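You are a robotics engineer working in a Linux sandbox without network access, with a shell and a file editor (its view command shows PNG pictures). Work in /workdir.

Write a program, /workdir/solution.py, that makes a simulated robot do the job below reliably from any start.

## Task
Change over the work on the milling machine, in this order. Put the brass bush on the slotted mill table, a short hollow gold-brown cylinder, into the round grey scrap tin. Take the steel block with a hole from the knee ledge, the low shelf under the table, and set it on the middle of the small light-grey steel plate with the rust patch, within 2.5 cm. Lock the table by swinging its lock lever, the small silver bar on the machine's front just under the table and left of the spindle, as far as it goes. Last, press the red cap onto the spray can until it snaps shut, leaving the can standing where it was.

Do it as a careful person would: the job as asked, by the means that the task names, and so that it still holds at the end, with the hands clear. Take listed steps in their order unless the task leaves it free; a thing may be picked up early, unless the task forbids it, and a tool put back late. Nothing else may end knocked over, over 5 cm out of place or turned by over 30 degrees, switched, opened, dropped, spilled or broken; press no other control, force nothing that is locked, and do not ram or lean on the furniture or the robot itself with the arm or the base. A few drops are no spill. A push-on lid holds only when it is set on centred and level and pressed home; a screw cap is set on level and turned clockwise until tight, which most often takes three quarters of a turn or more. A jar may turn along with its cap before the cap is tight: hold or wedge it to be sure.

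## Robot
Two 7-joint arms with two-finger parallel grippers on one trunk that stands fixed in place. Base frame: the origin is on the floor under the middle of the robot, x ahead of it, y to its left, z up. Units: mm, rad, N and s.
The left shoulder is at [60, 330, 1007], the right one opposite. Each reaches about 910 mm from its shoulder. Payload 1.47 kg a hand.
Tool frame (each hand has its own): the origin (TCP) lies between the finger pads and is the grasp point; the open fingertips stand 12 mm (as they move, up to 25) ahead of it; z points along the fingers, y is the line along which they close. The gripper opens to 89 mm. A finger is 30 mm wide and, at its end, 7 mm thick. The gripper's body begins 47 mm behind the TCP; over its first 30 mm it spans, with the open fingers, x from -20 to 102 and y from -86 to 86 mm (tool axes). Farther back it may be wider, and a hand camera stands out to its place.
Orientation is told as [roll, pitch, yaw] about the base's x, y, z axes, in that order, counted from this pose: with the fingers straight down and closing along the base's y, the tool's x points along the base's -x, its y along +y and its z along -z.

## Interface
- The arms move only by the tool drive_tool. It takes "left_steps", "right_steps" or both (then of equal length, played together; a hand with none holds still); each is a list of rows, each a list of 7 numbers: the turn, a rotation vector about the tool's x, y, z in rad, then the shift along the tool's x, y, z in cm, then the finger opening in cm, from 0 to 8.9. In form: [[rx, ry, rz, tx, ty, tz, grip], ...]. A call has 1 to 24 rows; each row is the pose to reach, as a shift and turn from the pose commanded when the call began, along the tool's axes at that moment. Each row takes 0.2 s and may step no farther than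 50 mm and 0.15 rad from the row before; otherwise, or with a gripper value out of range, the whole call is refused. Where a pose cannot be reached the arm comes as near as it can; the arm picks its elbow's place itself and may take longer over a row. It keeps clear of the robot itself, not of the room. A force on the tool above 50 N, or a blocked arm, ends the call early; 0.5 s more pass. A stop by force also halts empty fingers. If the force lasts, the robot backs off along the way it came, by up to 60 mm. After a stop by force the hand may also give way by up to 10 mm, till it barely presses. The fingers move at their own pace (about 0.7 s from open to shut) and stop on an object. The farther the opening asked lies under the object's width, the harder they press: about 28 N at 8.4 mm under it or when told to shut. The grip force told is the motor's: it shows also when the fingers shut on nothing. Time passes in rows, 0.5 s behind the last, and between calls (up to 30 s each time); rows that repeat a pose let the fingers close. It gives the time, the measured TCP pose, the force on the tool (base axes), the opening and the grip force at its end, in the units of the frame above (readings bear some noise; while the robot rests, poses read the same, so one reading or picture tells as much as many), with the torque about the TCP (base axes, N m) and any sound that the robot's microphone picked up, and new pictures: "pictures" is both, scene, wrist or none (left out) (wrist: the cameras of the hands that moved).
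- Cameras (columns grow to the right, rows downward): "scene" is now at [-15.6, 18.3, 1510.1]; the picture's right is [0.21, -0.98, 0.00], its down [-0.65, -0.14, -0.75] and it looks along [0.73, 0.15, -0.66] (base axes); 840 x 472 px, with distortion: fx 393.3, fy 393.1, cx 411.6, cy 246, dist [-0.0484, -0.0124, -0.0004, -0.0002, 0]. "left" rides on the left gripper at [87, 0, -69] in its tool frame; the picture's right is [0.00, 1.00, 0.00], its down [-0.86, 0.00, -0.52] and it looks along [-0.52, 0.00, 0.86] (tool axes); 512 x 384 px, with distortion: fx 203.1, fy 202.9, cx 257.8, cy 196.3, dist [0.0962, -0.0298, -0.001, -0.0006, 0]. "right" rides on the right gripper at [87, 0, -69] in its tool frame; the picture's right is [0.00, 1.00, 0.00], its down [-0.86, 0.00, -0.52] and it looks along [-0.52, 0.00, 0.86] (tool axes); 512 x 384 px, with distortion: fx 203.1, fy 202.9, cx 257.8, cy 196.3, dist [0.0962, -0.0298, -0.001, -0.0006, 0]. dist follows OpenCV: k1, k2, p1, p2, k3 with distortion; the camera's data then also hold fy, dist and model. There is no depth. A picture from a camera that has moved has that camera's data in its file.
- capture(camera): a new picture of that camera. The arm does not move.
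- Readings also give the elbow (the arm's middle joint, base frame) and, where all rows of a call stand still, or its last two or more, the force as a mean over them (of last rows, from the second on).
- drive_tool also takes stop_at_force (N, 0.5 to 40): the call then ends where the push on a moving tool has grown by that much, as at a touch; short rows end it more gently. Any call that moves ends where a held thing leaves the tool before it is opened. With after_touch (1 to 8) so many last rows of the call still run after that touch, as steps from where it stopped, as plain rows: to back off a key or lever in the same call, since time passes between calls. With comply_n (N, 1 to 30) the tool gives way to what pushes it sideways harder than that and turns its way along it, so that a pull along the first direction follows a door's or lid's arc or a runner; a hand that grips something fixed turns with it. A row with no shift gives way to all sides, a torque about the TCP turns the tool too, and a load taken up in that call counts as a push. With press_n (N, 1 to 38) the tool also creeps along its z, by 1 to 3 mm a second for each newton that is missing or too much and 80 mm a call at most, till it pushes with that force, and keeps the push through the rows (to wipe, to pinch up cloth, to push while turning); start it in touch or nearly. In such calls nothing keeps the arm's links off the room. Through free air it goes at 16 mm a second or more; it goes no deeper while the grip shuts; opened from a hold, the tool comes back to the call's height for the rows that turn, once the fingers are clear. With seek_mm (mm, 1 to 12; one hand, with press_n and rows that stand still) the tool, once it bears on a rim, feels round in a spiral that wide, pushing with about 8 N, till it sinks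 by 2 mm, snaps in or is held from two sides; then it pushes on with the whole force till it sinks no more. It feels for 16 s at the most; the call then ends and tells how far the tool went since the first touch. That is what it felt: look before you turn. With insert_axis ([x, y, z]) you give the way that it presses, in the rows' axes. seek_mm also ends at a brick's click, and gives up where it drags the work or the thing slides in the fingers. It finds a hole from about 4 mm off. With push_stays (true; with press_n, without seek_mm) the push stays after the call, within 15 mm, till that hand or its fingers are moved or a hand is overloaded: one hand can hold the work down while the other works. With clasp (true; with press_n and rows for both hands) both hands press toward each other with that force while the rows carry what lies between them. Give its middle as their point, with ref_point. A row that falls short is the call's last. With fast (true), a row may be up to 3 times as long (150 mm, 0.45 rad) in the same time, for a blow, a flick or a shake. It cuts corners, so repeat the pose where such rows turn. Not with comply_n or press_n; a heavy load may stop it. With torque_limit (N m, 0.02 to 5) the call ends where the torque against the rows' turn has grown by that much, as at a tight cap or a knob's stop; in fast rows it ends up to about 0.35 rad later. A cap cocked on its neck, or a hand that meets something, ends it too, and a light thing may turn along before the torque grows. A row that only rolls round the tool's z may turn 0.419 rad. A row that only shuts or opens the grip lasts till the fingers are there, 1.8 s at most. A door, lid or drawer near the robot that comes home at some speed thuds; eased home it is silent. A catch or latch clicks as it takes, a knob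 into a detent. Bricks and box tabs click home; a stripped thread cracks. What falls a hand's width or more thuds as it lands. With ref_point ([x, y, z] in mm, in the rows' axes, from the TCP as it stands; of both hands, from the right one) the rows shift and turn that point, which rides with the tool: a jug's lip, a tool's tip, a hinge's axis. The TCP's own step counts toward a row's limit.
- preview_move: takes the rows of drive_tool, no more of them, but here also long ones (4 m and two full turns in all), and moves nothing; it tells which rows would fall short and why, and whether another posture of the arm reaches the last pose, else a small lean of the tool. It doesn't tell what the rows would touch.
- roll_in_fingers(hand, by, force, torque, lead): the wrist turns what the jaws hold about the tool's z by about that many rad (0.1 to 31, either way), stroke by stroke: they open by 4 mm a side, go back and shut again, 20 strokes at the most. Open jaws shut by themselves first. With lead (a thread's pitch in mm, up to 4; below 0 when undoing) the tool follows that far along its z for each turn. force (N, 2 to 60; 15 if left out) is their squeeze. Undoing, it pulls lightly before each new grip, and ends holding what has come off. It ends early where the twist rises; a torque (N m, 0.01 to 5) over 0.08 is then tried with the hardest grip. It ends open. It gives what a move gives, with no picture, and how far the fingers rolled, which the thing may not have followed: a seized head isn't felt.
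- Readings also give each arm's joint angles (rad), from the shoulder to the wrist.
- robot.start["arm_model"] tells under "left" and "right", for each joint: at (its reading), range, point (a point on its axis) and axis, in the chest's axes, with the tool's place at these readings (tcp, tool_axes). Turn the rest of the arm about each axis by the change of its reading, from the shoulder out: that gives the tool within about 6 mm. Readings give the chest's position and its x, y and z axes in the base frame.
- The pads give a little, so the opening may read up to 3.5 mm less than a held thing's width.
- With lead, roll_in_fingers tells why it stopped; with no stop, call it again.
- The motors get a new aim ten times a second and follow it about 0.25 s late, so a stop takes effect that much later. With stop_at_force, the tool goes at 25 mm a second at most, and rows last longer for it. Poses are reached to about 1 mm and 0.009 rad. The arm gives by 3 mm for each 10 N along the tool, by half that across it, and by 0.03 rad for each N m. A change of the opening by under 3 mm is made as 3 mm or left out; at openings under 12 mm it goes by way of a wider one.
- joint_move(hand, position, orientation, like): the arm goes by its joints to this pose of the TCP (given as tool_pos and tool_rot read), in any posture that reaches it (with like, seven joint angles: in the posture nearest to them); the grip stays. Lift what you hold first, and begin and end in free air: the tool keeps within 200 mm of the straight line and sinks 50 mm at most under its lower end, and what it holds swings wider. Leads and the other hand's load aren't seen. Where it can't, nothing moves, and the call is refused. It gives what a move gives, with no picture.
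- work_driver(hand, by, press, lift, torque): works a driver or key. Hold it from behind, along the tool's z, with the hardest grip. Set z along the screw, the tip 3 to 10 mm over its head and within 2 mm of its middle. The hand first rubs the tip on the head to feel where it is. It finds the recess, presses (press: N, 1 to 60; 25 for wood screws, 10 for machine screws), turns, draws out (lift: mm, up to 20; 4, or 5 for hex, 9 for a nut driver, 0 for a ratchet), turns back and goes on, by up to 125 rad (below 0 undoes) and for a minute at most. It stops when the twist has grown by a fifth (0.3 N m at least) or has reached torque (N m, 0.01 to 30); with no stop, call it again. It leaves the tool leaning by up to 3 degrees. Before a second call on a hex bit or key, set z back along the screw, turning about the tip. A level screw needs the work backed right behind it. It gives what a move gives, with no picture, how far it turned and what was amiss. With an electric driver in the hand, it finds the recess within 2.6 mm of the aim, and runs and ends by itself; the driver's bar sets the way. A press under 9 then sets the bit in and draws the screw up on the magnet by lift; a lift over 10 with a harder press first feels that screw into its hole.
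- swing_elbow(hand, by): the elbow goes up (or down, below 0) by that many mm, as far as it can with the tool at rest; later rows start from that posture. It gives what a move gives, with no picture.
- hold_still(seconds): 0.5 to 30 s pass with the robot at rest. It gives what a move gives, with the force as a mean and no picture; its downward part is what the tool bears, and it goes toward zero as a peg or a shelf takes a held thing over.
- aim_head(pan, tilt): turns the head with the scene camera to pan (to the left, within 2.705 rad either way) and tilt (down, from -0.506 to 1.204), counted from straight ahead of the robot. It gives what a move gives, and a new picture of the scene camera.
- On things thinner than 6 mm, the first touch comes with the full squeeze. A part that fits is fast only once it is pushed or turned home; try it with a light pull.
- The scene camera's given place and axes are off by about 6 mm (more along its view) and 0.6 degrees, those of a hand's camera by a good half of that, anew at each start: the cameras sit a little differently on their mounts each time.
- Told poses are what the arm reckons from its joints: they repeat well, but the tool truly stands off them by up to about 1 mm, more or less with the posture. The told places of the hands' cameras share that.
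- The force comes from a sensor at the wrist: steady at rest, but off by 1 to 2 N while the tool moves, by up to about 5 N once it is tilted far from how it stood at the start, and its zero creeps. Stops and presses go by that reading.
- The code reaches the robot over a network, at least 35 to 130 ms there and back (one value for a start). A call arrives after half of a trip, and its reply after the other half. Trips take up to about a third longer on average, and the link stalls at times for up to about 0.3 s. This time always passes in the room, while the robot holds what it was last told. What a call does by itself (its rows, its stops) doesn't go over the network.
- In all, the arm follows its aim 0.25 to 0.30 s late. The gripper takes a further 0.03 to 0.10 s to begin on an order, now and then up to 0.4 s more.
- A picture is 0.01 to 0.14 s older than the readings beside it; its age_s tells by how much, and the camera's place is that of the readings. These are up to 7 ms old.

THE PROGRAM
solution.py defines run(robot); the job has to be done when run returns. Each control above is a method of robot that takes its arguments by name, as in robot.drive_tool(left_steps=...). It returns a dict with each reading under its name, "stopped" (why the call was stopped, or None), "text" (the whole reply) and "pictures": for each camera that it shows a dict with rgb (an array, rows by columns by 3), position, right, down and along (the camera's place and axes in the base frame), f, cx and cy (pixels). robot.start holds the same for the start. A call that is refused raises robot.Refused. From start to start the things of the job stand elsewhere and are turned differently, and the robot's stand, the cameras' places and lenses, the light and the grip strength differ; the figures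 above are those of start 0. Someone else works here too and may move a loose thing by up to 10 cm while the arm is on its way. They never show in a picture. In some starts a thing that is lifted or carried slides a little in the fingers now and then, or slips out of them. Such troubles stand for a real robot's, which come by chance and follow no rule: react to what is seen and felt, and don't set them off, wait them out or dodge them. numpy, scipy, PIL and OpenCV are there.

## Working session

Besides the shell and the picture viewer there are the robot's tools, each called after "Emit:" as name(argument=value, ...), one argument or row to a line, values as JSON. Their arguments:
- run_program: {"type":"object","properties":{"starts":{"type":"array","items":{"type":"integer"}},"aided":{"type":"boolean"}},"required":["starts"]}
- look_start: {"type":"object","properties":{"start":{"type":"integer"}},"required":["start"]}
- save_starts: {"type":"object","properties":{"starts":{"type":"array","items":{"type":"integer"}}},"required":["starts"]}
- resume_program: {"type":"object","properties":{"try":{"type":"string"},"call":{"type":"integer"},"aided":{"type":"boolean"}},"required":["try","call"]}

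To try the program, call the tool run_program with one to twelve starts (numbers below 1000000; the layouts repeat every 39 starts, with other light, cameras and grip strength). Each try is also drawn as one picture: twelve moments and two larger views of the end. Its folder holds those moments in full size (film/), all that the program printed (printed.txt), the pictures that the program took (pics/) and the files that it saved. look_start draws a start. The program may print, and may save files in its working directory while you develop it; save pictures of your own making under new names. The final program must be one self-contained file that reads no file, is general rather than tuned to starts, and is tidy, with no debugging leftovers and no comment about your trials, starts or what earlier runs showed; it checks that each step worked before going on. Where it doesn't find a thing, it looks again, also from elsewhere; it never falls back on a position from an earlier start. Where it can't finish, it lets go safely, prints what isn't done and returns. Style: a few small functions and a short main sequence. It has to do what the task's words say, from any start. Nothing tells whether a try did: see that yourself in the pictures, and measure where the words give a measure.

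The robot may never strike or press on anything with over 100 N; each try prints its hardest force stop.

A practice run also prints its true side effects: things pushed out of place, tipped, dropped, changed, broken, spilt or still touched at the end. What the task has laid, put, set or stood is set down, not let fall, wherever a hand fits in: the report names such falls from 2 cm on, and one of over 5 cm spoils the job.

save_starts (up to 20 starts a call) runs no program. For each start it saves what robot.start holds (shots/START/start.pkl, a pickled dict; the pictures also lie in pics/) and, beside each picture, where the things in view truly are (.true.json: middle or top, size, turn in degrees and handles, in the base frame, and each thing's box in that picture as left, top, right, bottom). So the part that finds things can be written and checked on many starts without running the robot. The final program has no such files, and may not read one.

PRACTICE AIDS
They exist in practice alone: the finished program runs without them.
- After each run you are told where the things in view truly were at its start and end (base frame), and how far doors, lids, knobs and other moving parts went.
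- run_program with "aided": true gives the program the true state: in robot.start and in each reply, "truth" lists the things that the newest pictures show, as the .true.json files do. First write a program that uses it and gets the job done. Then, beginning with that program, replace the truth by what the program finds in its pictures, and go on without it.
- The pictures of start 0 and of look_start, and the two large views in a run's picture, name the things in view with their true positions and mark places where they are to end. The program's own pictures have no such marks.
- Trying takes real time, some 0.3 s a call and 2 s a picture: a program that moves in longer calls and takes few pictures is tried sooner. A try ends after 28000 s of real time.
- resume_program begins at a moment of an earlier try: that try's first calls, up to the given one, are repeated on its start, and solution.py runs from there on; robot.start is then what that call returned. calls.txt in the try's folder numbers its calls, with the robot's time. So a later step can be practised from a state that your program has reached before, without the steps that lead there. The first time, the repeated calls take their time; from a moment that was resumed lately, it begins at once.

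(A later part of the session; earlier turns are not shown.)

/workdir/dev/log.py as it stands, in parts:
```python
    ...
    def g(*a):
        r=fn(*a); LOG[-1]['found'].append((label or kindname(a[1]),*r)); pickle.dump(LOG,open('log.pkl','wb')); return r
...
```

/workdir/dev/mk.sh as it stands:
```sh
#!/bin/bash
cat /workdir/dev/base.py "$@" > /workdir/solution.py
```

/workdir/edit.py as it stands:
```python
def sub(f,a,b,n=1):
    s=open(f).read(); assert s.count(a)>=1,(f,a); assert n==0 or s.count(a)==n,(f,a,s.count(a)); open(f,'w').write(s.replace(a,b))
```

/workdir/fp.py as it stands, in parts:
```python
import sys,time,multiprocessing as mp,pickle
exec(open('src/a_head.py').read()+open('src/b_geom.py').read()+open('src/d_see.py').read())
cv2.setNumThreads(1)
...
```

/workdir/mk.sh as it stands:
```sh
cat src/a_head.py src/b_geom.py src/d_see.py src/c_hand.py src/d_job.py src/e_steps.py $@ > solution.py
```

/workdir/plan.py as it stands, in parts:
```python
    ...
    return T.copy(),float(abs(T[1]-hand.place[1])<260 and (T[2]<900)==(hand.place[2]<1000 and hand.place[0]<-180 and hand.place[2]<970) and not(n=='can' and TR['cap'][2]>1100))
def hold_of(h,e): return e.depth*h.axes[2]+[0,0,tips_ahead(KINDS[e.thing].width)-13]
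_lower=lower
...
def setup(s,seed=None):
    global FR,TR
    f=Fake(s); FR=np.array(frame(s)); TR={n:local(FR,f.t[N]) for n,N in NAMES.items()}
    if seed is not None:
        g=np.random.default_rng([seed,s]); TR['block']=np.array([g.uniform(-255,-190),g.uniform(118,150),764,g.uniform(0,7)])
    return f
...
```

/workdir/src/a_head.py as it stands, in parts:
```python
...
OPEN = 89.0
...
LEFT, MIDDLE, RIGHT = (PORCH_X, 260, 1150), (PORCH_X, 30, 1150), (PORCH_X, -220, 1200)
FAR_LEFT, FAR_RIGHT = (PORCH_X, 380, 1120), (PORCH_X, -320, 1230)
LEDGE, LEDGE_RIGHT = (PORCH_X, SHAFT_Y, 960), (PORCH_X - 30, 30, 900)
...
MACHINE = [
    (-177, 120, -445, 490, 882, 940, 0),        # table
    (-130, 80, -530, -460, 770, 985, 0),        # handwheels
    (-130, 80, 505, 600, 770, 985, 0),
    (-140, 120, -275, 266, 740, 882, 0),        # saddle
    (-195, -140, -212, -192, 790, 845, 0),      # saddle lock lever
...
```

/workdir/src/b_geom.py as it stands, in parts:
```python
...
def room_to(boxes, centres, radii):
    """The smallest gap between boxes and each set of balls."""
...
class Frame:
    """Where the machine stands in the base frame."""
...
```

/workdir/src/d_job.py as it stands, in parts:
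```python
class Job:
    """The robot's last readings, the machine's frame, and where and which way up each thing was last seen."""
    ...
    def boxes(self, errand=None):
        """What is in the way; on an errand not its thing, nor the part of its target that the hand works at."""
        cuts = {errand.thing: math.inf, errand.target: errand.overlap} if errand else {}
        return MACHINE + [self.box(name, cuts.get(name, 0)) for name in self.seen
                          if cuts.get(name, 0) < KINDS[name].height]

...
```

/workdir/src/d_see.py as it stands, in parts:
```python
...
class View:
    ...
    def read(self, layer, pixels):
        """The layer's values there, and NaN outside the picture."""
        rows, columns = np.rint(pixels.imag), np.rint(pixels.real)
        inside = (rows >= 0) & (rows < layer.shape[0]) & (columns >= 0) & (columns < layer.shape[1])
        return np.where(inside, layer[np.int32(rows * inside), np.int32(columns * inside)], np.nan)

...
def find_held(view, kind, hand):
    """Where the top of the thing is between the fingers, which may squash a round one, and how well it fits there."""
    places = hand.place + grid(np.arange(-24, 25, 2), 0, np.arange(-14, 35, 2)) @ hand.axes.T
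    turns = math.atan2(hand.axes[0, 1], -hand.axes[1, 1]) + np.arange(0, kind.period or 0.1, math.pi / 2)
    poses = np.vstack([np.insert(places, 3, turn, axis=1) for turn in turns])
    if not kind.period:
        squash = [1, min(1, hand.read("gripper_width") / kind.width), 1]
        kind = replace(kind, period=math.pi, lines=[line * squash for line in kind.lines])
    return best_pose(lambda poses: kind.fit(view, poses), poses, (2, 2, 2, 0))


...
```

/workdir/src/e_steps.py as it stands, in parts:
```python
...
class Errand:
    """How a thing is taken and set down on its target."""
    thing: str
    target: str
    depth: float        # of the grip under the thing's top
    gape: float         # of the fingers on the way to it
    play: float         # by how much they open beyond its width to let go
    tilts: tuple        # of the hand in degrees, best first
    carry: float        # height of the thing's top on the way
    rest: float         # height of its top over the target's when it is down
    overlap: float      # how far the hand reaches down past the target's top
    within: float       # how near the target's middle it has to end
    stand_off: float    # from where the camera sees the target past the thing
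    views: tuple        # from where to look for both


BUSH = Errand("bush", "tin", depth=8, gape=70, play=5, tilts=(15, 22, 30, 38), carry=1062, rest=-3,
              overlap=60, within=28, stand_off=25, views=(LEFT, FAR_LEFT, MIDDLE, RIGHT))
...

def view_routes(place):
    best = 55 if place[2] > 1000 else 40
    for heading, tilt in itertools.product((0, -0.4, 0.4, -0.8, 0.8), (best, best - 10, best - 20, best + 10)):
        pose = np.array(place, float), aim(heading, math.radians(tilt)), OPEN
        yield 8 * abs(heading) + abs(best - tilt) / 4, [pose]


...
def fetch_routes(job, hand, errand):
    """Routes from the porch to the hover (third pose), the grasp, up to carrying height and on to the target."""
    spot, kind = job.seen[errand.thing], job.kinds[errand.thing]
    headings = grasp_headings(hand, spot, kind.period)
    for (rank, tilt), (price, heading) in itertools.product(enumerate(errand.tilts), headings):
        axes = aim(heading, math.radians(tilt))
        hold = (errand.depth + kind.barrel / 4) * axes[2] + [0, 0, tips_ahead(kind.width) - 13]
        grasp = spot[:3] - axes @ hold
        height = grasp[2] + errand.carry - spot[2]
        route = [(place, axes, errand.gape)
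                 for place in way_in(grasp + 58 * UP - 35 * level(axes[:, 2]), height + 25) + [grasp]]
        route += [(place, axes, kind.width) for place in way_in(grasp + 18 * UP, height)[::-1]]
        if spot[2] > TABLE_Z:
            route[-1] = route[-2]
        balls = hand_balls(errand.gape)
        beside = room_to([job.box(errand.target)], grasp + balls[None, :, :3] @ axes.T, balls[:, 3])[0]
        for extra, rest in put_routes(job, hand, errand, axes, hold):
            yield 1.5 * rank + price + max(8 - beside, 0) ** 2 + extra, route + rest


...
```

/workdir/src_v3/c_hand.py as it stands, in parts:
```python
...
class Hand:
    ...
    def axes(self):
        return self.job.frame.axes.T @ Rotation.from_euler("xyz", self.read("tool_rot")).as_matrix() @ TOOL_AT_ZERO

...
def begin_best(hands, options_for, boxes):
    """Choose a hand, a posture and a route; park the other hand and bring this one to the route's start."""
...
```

View /workdir/v/a.png

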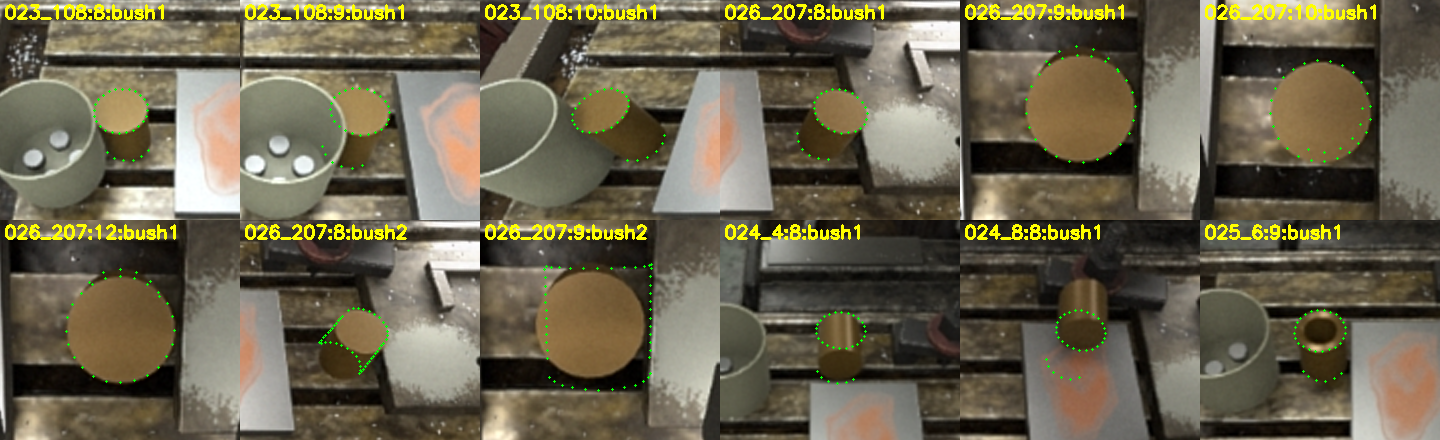

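Emit:
run_program(
  starts=[200,207,209,13,105],
  aided=true,
)

```text
start 200: the program ran to its end; ended at 369 s after 205 calls; force stops 0; side effects: none; picture: runs/027_start200/film.png
truly, at the start (base frame, mm): blind bush middle [715.0, 176.0, 978.0], turned -90.0 degrees; scrap tin middle [759.0, 377.0, 970.0], turned 163.0 degrees; half-chamfered steel block middle [586.0, 174.0, 747.0], turned -38.0 degrees; steel plate middle [715.0, 176.0, 948.0], turned -90.0 degrees; table lock lever middle [620.0, 165.0, 815.0], turned to 0.0 degrees (shut 0.0, open 70.0); penetrating oil can middle [665.0, -257.0, 1021.0], turned -63.0 degrees; quill lock lever middle [743.0, -98.0, 1332.0], turned to 0.0 degrees (shut 0.0, open 80.0); lid middle [655.0, -130.0, 963.0], turned -90.0 degrees
truly, at the end (base frame, mm): blind bush middle [743.0, 181.0, 978.0], turned -88.0 degrees; scrap tin middle [759.0, 377.0, 970.0], turned 163.0 degrees; half-chamfered steel block middle [586.0, 174.0, 747.0], turned -38.0 degrees; steel plate middle [715.0, 176.0, 948.0], turned -90.0 degrees; table lock lever middle [620.0, 165.0, 815.0], turned to 0.0 degrees (shut 0.0, open 70.0); penetrating oil can middle [665.0, -257.0, 1021.0], turned -63.0 degrees; spindle middle [775.0, 30.0, 1168.0], turned to 0.0 degrees (shut 0.0, open 360.0); mill table middle [749.0, 54.0, 911.0], slid to 0.0 (shut -60.0, open 60.0); steel slug middle [765.0, 395.0, 948.0], turned 163.0 degrees; quill middle [775.0, 30.0, 1292.0], slid to -0.0 (shut 0.0, open 60.0); saddle middle [765.0, 25.0, 806.0], slid to 0.0 (shut -20.0, open 40.0); lid middle [655.0, -130.0, 963.0], turned -90.0 degrees; green tray middle [100.0, -920.0, 914.0], turned -89.0 degrees; raw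 steel block middle [423.0, -840.0, 922.0], turned -89.0 degrees; plug gauge middle [-76.0, -849.0, 908.0], turned -75.0 degrees; quill lock lever middle [743.0, -98.0, 1332.0], turned to 0.0 degrees (shut 0.0, open 80.0)
truly, parts that move: table lock lever turns from 0 (shut) to 70 (open) degrees: 0 at the start, 0 to 0 on the way, 0 at the end; quill lock lever turns from 0 (shut) to 80 (open) degrees: 0 at the start, 0 to 0 on the way, 0 at the end; spindle turns from 0 (shut) to 360 (open) degrees: 0 at the start, 0 to 0 on the way, 0 at the end; quill slides from 0 (shut) to 60 (open) mm: -0 at the start, -0 to -0 on the way, -0 at the end; saddle lock lever turns from 0 (shut) to 70 (open) degrees: 0 at the start, 0 to 0 on the way, 0 at the end; mill table slides from -60 (shut) to 60 (open) mm: 0 at the start, 0 to 0 on the way, 0 at the end; right table handwheel turns from 0 (shut) to 360 (open) degrees: 0 at the start, 0 to 0 on the way, 0 at the end; left table handwheel turns from 0 (shut) to 360 (open) degrees: 0 at the start, 0 to 0 on the way, 0 at the end
d8 -0 | d20 -1 | d8 -1 | d20 -1 | d8 0 | d20 -1 | d8 1 | d20 the left hand did not ge | landed [24. 19.  0.] bush | d8 SLIP | landed [ 6. -2.  0.] bush | d20 -1

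start 207: the program ran to its end; ended at 375 s after 190 calls; force stops 0; side effects: none; picture: runs/027_start207/film.png
truly, at the start (base frame, mm): blind bush middle [665.0, 254.0, 978.0], turned -90.0 degrees; scrap tin middle [645.0, 403.0, 970.0], turned -90.0 degrees; half-chamfered steel block middle [532.0, 170.0, 747.0], turned 63.0 degrees; steel plate middle [665.0, 254.0, 948.0], turned -90.0 degrees; table lock lever middle [570.0, 165.0, 815.0], turned to 0.0 degrees (shut 0.0, open 70.0); penetrating oil can middle [708.0, -255.0, 1021.0], turned 174.0 degrees; lid middle [605.0, -130.0, 963.0], turned -90.0 degrees; quill middle [725.0, 30.0, 1292.0], slid to -0.0 (shut 0.0, open 60.0); spindle middle [725.0, 30.0, 1168.0], turned to 0.0 degrees (shut 0.0, open 360.0)
truly, at the end (base frame, mm): blind bush middle [683.0, 350.0, 962.0], turned 69.0 degrees; scrap tin middle [644.0, 409.0, 970.0], turned -89.0 degrees; half-chamfered steel block middle [532.0, 170.0, 747.0], turned 63.0 degrees; steel plate middle [665.0, 254.0, 948.0], turned -90.0 degrees; table lock lever middle [570.0, 165.0, 815.0], turned to 0.0 degrees (shut 0.0, open 70.0); penetrating oil can middle [708.0, -255.0, 1021.0], turned 174.0 degrees; steel slug middle [645.0, 387.0, 948.0], turned -89.0 degrees; steel slug middle [664.0, 406.0, 948.0], turned -89.0 degrees; steel slug middle [626.0, 406.0, 948.0], turned -89.0 degrees; steel slug middle [644.0, 425.0, 948.0], turned -89.0 degrees; left table handwheel middle [658.0, 586.0, 873.0], turned to 0.0 degrees (shut 0.0, open 360.0); mill table middle [699.0, 54.0, 911.0], slid to 0.0 (shut -60.0, open 60.0); spindle middle [725.0, 30.0, 1168.0], turned to 0.0 degrees (shut 0.0, open 360.0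); green tray middle [50.0, -920.0, 914.0], turned -89.0 degrees; quill middle [725.0, 30.0, 1292.0], slid to -0.0 (shut 0.0, open 60.0); saddle middle [715.0, 25.0, 806.0], slid to 0.0 (shut -20.0, open 40.0)
truly, parts that move: table lock lever turns from 0 (shut) to 70 (open) degrees: 0 at the start, 0 to 0 on the way, 0 at the end; quill slides from 0 (shut) to 60 (open) mm: -0 at the start, -0 to -0 on the way, -0 at the end; spindle turns from 0 (shut) to 360 (open) degrees: 0 at the start, 0 to 0 on the way, 0 at the end; saddle lock lever turns from 0 (shut) to 70 (open) degrees: 0 at the start, 0 to 0 on the way, 0 at the end; mill table slides from -60 (shut) to 60 (open) mm: 0 at the start, 0 to 0 on the way, 0 at the end; right table handwheel turns from 0 (shut) to 360 (open) degrees: 0 at the start, 0 to 0 on the way, 0 at the end; left table handwheel turns from 0 (shut) to 360 (open) degrees: 0 at the start, 0 to 0 on the way, 0 at the end; saddle slides from -20 (shut) to 40 (open) mm: 0 at the start, 0 to 0 on the way, 0 at the end
d8 2 | d20 1 | d8 SLIP | landed [ -4.  92. -16.] bush1 | d20 0 | d8 0 | d20 -0 | d8 -0 | d20 0 | d8 1 | d20 SLIP

start 209: the program ran to its end; ended at 386 s after 215 calls; force stops 0; side effects: none; picture: runs/027_start209/film.png
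truly, at the start (base frame, mm): blind bush middle [665.0, 233.0, 978.0], turned -90.0 degrees; scrap tin middle [708.0, 398.0, 970.0], turned 101.0 degrees; half-chamfered steel block middle [542.0, 173.0, 747.0], turned 33.0 degrees; steel plate middle [665.0, 233.0, 948.0], turned -90.0 degrees; table lock lever middle [570.0, 165.0, 815.0], turned to 0.0 degrees (shut 0.0, open 70.0); penetrating oil can middle [633.0, -223.0, 1021.0], turned 125.0 degrees; mains switch middle [558.0, -25.0, 1422.0], turned to 90.0 degrees (shut 0.0, open 90.0); quill lock lever middle [693.0, -98.0, 1332.0], turned to 0.0 degrees (shut 0.0, open 80.0); lid middle [605.0, -130.0, 963.0], turned -90.0 degrees; spindle middle [725.0, 30.0, 1168.0], turned to 0.0 degrees (shut 0.0, open 360.0); quill middle [725.0, 30.0, 1292.0], slid to -0.0 (shut 0.0, open 60.0)
truly, at the end (base frame, mm): blind bush middle [692.0, 263.0, 978.0], turned -83.0 degrees; scrap tin middle [708.0, 398.0, 970.0], turned 101.0 degrees; half-chamfered steel block middle [542.0, 173.0, 747.0], turned 33.0 degrees; steel plate middle [665.0, 233.0, 948.0], turned -90.0 degrees; table lock lever middle [570.0, 165.0, 815.0], turned to 0.0 degrees (shut 0.0, open 70.0); penetrating oil can middle [633.0, -223.0, 1021.0], turned 125.0 degrees; steel slug middle [689.0, 394.0, 948.0], turned 101.0 degrees; steel slug middle [727.0, 402.0, 948.0], turned 101.0 degrees; steel slug middle [704.0, 416.0, 948.0], turned 101.0 degrees; spindle middle [725.0, 30.0, 1168.0], turned to 0.0 degrees (shut 0.0, open 360.0); mill table middle [699.0, 54.0, 911.0], slid to 0.0 (shut -60.0, open 60.0); quill middle [725.0, 30.0, 1292.0], slid to -0.0 (shut 0.0, open 60.0); saddle middle [715.0, 25.0, 806.0], slid to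 0.0 (shut -20.0, open 40.0); green tray middle [50.0, -920.0, 914.0], turned -89.0 degrees; left table handwheel middle [658.0, 585.0, 873.0], turned to 0.0 degrees (shut 0.0, open 360.0); lid middle [605.0, -130.0, 963.0], turned -90.0 degrees
truly, parts that move: table lock lever turns from 0 (shut) to 70 (open) degrees: 0 at the start, 0 to 0 on the way, 0 at the end; mains switch turns from 0 (shut) to 90 (open) degrees: 90 at the start, 90 to 90 on the way, 90 at the end; quill lock lever turns from 0 (shut) to 80 (open) degrees: 0 at the start, 0 to 0 on the way, 0 at the end; spindle turns from 0 (shut) to 360 (open) degrees: 0 at the start, 0 to 0 on the way, 0 at the end; quill slides from 0 (shut) to 60 (open) mm: -0 at the start, -0 to -0 on the way, -0 at the end; saddle lock lever turns from 0 (shut) to 70 (open) degrees: 0 at the start, 0 to 0 on the way, 0 at the end; mill table slides from -60 (shut) to 60 (open) mm: 0 at the start, 0 to 0 on the way, 0 at the end; right table handwheel turns from 0 (shut) to 360 (open) degrees: 0 at the start, 0 to 0 on the way, 0 at the end
d20 1 | d8 1 | d20 -2 | d8 1 | d20 -0 | d8 1 | d20 -0 | d8 1 | d20 2 | d8 1

start 13: the program ran to its end; ended at 365 s after 202 calls; force stops 0; side effects: none; picture: runs/027_start13/film.png
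truly, at the start (base frame, mm): blind bush middle [665.0, 242.0, 978.0], turned -90.0 degrees; scrap tin middle [643.0, 384.0, 970.0], turned 30.0 degrees; half-chamfered steel block middle [492.0, 165.0, 746.0], turned -76.0 degrees; steel plate middle [665.0, 242.0, 948.0], turned -90.0 degrees; table lock lever middle [570.0, 165.0, 815.0], turned to 0.0 degrees (shut 0.0, open 70.0); penetrating oil can middle [694.0, -276.0, 1021.0], turned -155.0 degrees; lid middle [605.0, -130.0, 963.0], turned -90.0 degrees; quill middle [725.0, 30.0, 1292.0], slid to -0.0 (shut 0.0, open 60.0); spindle middle [725.0, 30.0, 1168.0], turned to 0.0 degrees (shut 0.0, open 360.0)
truly, at the end (base frame, mm): blind bush middle [615.0, 150.0, 961.0], turned 85.0 degrees; scrap tin middle [643.0, 384.0, 970.0], turned 30.0 degrees; half-chamfered steel block middle [492.0, 165.0, 746.0], turned -76.0 degrees; steel plate middle [665.0, 242.0, 948.0], turned -90.0 degrees; table lock lever middle [570.0, 165.0, 815.0], turned to 0.0 degrees (shut 0.0, open 70.0); penetrating oil can middle [694.0, -276.0, 1021.0], turned -155.0 degrees; spindle middle [725.0, 30.0, 1168.0], turned to 0.0 degrees (shut 0.0, open 360.0); mill table middle [699.0, 54.0, 911.0], slid to 0.0 (shut -60.0, open 60.0); quill middle [725.0, 30.0, 1292.0], slid to -0.0 (shut 0.0, open 60.0); lid middle [605.0, -130.0, 963.0], turned -90.0 degrees; saddle middle [715.0, 25.0, 806.0], slid to 0.0 (shut -20.0, open 40.0); green tray middle [50.0, -920.0, 914.0], turned -89.0 degrees; red tray middle [330.0, -920.0, 914.0], turned -91.0 degrees; orange air gun trigger middle [517.0, -34.0, 738.0], turned to -0.0 degrees (shut 0.0, open 14.0); air blow gun middle [502.0, -1.0, 739.0], turned -94.0 degrees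; saddle lock lever middle [563.0, -172.0, 805.0], turned to 0.0 degrees (shut 0.0, open 70.0)
truly, parts that move: table lock lever turns from 0 (shut) to 70 (open) degrees: 0 at the start, 0 to 0 on the way, 0 at the end; quill slides from 0 (shut) to 60 (open) mm: -0 at the start, -0 to -0 on the way, -0 at the end; spindle turns from 0 (shut) to 360 (open) degrees: 0 at the start, 0 to 0 on the way, 0 at the end; left table handwheel turns from 0 (shut) to 360 (open) degrees: 0 at the start, 0 to 0 on the way, 0 at the end; saddle lock lever turns from 0 (shut) to 70 (open) degrees: 0 at the start, 0 to 0 on the way, 0 at the end; mill table slides from -60 (shut) to 60 (open) mm: 0 at the start, 0 to 0 on the way, 0 at the end; right table handwheel turns from 0 (shut) to 360 (open) degrees: 0 at the start, 0 to 0 on the way, 0 at the end; saddle slides from -20 (shut) to 40 (open) mm: 0 at the start, 0 to 0 on the way, 0 at the end
d8 1 | d20 SLIP | landed [ 1. -0.  0.] bush | d8 -0 | d20 SLIP | landed [ 5. -0.  0.] bush | d8 SLIP | landed [-78. -80. -19.] bush2 | d20 5 | d8 7 | d20 6 | d8 -12 | d20 5

start 105: the program ran to its end; ended at 339 s after 194 calls; force stops 0; side effects: none; picture: runs/027_start105/film.png
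truly, at the start (base frame, mm): blind bush middle [665.0, 180.0, 978.0], turned -90.0 degrees; scrap tin middle [685.0, 345.0, 970.0], turned -160.0 degrees; half-chamfered steel block middle [523.0, 168.0, 747.0], turned 10.0 degrees; steel plate middle [665.0, 180.0, 948.0], turned -90.0 degrees; table lock lever middle [570.0, 165.0, 815.0], turned to 0.0 degrees (shut 0.0, open 70.0); penetrating oil can middle [772.0, -205.0, 1021.0], turned 47.0 degrees; quill lock lever middle [693.0, -98.0, 1332.0], turned to 0.0 degrees (shut 0.0, open 80.0); quill middle [725.0, 30.0, 1292.0], slid to -0.0 (shut 0.0, open 60.0); spindle middle [725.0, 30.0, 1168.0], turned to 0.0 degrees (shut 0.0, open 360.0); lid middle [605.0, -130.0, 963.0], turned -90.0 degrees
truly, at the end (base frame, mm): blind bush middle [668.0, 185.0, 978.0], turned -90.0 degrees; scrap tin middle [685.0, 345.0, 970.0], turned -160.0 degrees; half-chamfered steel block middle [523.0, 168.0, 747.0], turned 10.0 degrees; steel plate middle [665.0, 180.0, 948.0], turned -90.0 degrees; table lock lever middle [570.0, 165.0, 815.0], turned to 0.0 degrees (shut 0.0, open 70.0); penetrating oil can middle [772.0, -205.0, 1021.0], turned 47.0 degrees; spindle middle [725.0, 30.0, 1168.0], turned to 0.0 degrees (shut 0.0, open 360.0); mill table middle [699.0, 54.0, 911.0], slid to 0.0 (shut -60.0, open 60.0); steel slug middle [703.0, 351.0, 948.0], turned -160.0 degrees; steel slug middle [679.0, 363.0, 948.0], turned -160.0 degrees; quill middle [725.0, 30.0, 1292.0], slid to -0.0 (shut 0.0, open 60.0); saddle middle [715.0, 25.0, 806.0], slid to 0.0 (shut -20.0, open 40.0); lid middle [605.0, -130.0, 963.0], turned -90.0 degrees; green tray middle [50.0, -920.0, 914.0], turned -89.0 degrees; red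 tray middle [330.0, -920.0, 914.0], turned -91.0 degrees; quill lock lever middle [693.0, -98.0, 1332.0], turned to 0.0 degrees (shut 0.0, open 80.0)
truly, parts that move: table lock lever turns from 0 (shut) to 70 (open) degrees: 0 at the start, 0 to 0 on the way, 0 at the end; quill lock lever turns from 0 (shut) to 80 (open) degrees: 0 at the start, 0 to 0 on the way, 0 at the end; quill slides from 0 (shut) to 60 (open) mm: -0 at the start, -0 to -0 on the way, -0 at the end; spindle turns from 0 (shut) to 360 (open) degrees: 0 at the start, 0 to 0 on the way, 0 at the end; saddle lock lever turns from 0 (shut) to 70 (open) degrees: 0 at the start, 0 to 0 on the way, 0 at the end; mill table slides from -60 (shut) to 60 (open) mm: 0 at the start, 0 to 0 on the way, 0 at the end; right table handwheel turns from 0 (shut) to 360 (open) degrees: 0 at the start, 0 to 0 on the way, 0 at the end; left table handwheel turns from 0 (shut) to 360 (open) degrees: 0 at the start, 0 to 0 on the way, 0 at the end
d20 2 | d8 -3 | d20 SLIP | landed [0. 2. 0.] bush | d8 1 | d20 2 | d8 2 | d20 2 | d8 2 | d20 2 | d8 2
```

```bash
cd /workdir && export OMP_NUM_THREADS=1 && python - <<'E'
from edit import sub
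e='src/e_steps.py'; d='src/d_see.py'
sub(e,'''    depth: float        # of the grip under the thing's top
    gape: float         # of the fingers on the way to it
    play: float         # by how much they open beyond its width to let go
    tilts: tuple        # of the hand in degrees, best first
''','''    grips: list         # tilt of the hand in degrees and depth under the thing's top, best first
    gape: float         # of the fingers on the way to it
    play: float         # by how much they open beyond its width to let go
''')
s=open(e).read(); a=s.index('BUSH = Errand'); b=s.index('def view_routes')
s=s[:a]+'''BUSH = Errand("bush", "tin", [(15, 20), (22, 19), (30, 14), (15, 10), (22, 10), (38, 8)], gape=70, play=5,
              carry=1062, rest=-3, overlap=60, within=28, stand_off=25, views=(LEFT, FAR_LEFT, MIDDLE, RIGHT))
BLOCK = Errand("block", "plate", [(tilt, 9) for tilt in (35, 45, 55, 63, 72)], gape=62, play=20, carry=1030,
               rest=36, overlap=0, within=17, stand_off=135, views=(LEFT, LEDGE, LEDGE_RIGHT, FAR_LEFT, MIDDLE))
CAP = Errand("cap", "can", [(tilt, 14) for tilt in (42, 50, 34, 58)], gape=OPEN, play=23, carry=1162,
             rest=15, overlap=35, within=5, stand_off=95, views=(RIGHT, FAR_RIGHT, MIDDLE, LEFT))


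'''+s[b:]
open(e,'w').write(s)
sub(e,'''for (rank, tilt), (price, heading) in itertools.product(enumerate(errand.tilts), headings):''','''for (rank, (tilt, depth)), (price, heading) in itertools.product(enumerate(errand.grips), headings):''')
sub(e,'''hold = (errand.depth + kind.barrel / 4) * axes[2]''','''hold = depth * axes[2]''')
sub(d,'np.arange(-14, 35, 2)','np.arange(-18, 35, 2)')
sub('plan.py','e.depth*h.axes[2]','e.grips[0][1]*h.axes[2]')
E
cat > plb2.py <<'E'
"can a tumbled bush be fetched? python plb2.py '<starts>' n"
import plan; from plan import *
TUM={}; exec(open('src/d_see.py').read(),g:=dict(vars(plan))); TUM=g['TUMBLED']
def one(a):
    s,k=a; f=setup(s); TR=plan.TR; rng=np.random.default_rng([s,k]); job=Job(f); job.frame=Frame(*plan.FR); job.seen={n:TR[n].copy() for n in('tin','plate','can','cap')}
    kind=TUM['bush'][k%2]; job.kinds['bush']=kind; P=TR['plate']
    for _ in range(200):
        r=rng.uniform(40,120); t=rng.choice([-1,1])*np.pi/2+rng.normal()*.6; p=P[:2]+r*np.array([np.cos(t),np.sin(t)]); d=abs(p-P[:2]); on=d[0]<65 and d[1]<45
        if not on and d[0]<92 and d[1]<72: continue
        if p[0]<-155 or np.linalg.norm(p-TR['tin'][:2])<65 or room_to(MACHINE[8:12],np.array([[[*p,960.]]]),np.zeros(1))[0]<23: continue
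        break
    job.seen['bush']=np.array([*p,940+16*on+kind.height,rng.uniform(0,np.pi)*bool(kind.period)]); t=time.time()
    out=io.StringIO()
    with contextlib.redirect_stdout(out):
      try: h,route=begin_best(job.hands,lambda h:fetch_routes(job,h,BUSH),job.boxes(BUSH)); ax=route[3][1]; res='tilt %.0f head %.0f z %.0f'%(np.degrees(np.arccos(-ax[2,2])),np.degrees(np.arctan2(ax[1,2],ax[0,2])),job.seen['bush'][2]-route[3][0][2])
      except Failed as e: res='NONE'
    return f"{s} {'lying %.0f'%np.degrees(job.seen['bush'][3]) if k%2 else 'disc'} {job.seen['bush'][:3].round()} {res} {out.getvalue()} {time.time()-t:.0f}s"
if __name__=='__main__':
    with mp.Pool(2) as P: R=P.map(one,[(s,k) for s in eval(sys.argv[1]) for k in range(int(sys.argv[2]))],1)
    print(len(R)); print(*[r for r in R if 'NONE' in r],sep='\n'); print(*R[:6],sep='\n')
E
time python plb2.py 'range(0,39,2)' 4
```

```text
80

0 disc [-94. 289. 985.] tilt 15 head 16 z -0 <l 8><r inf> 10s
0 lying 137 [-62. 245. 998.] tilt 15 head -43 z 10 <l 3><r inf> 6s
0 disc [ -86.  167. 1001.] tilt 15 head -13 z 10 <l 0><r inf> 8s
0 lying 57 [-100.  309.  982.] tilt 15 head 57 z 0 <l 13><r inf> 6s
2 disc [ -18.  201. 1001.] tilt 15 head -43 z 10 <l 2><r inf> 9s
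2 lying 86 [-102.  332.  982.] tilt 30 head -4 z 5 <l 4><r inf> 5s
real	4m25.392s
user	8m10.977s
sys	0m30.940s
```

```bash
cd /workdir && sh mk.sh dev/log.py; python -c "import solution"
```

```text
(no output)
```

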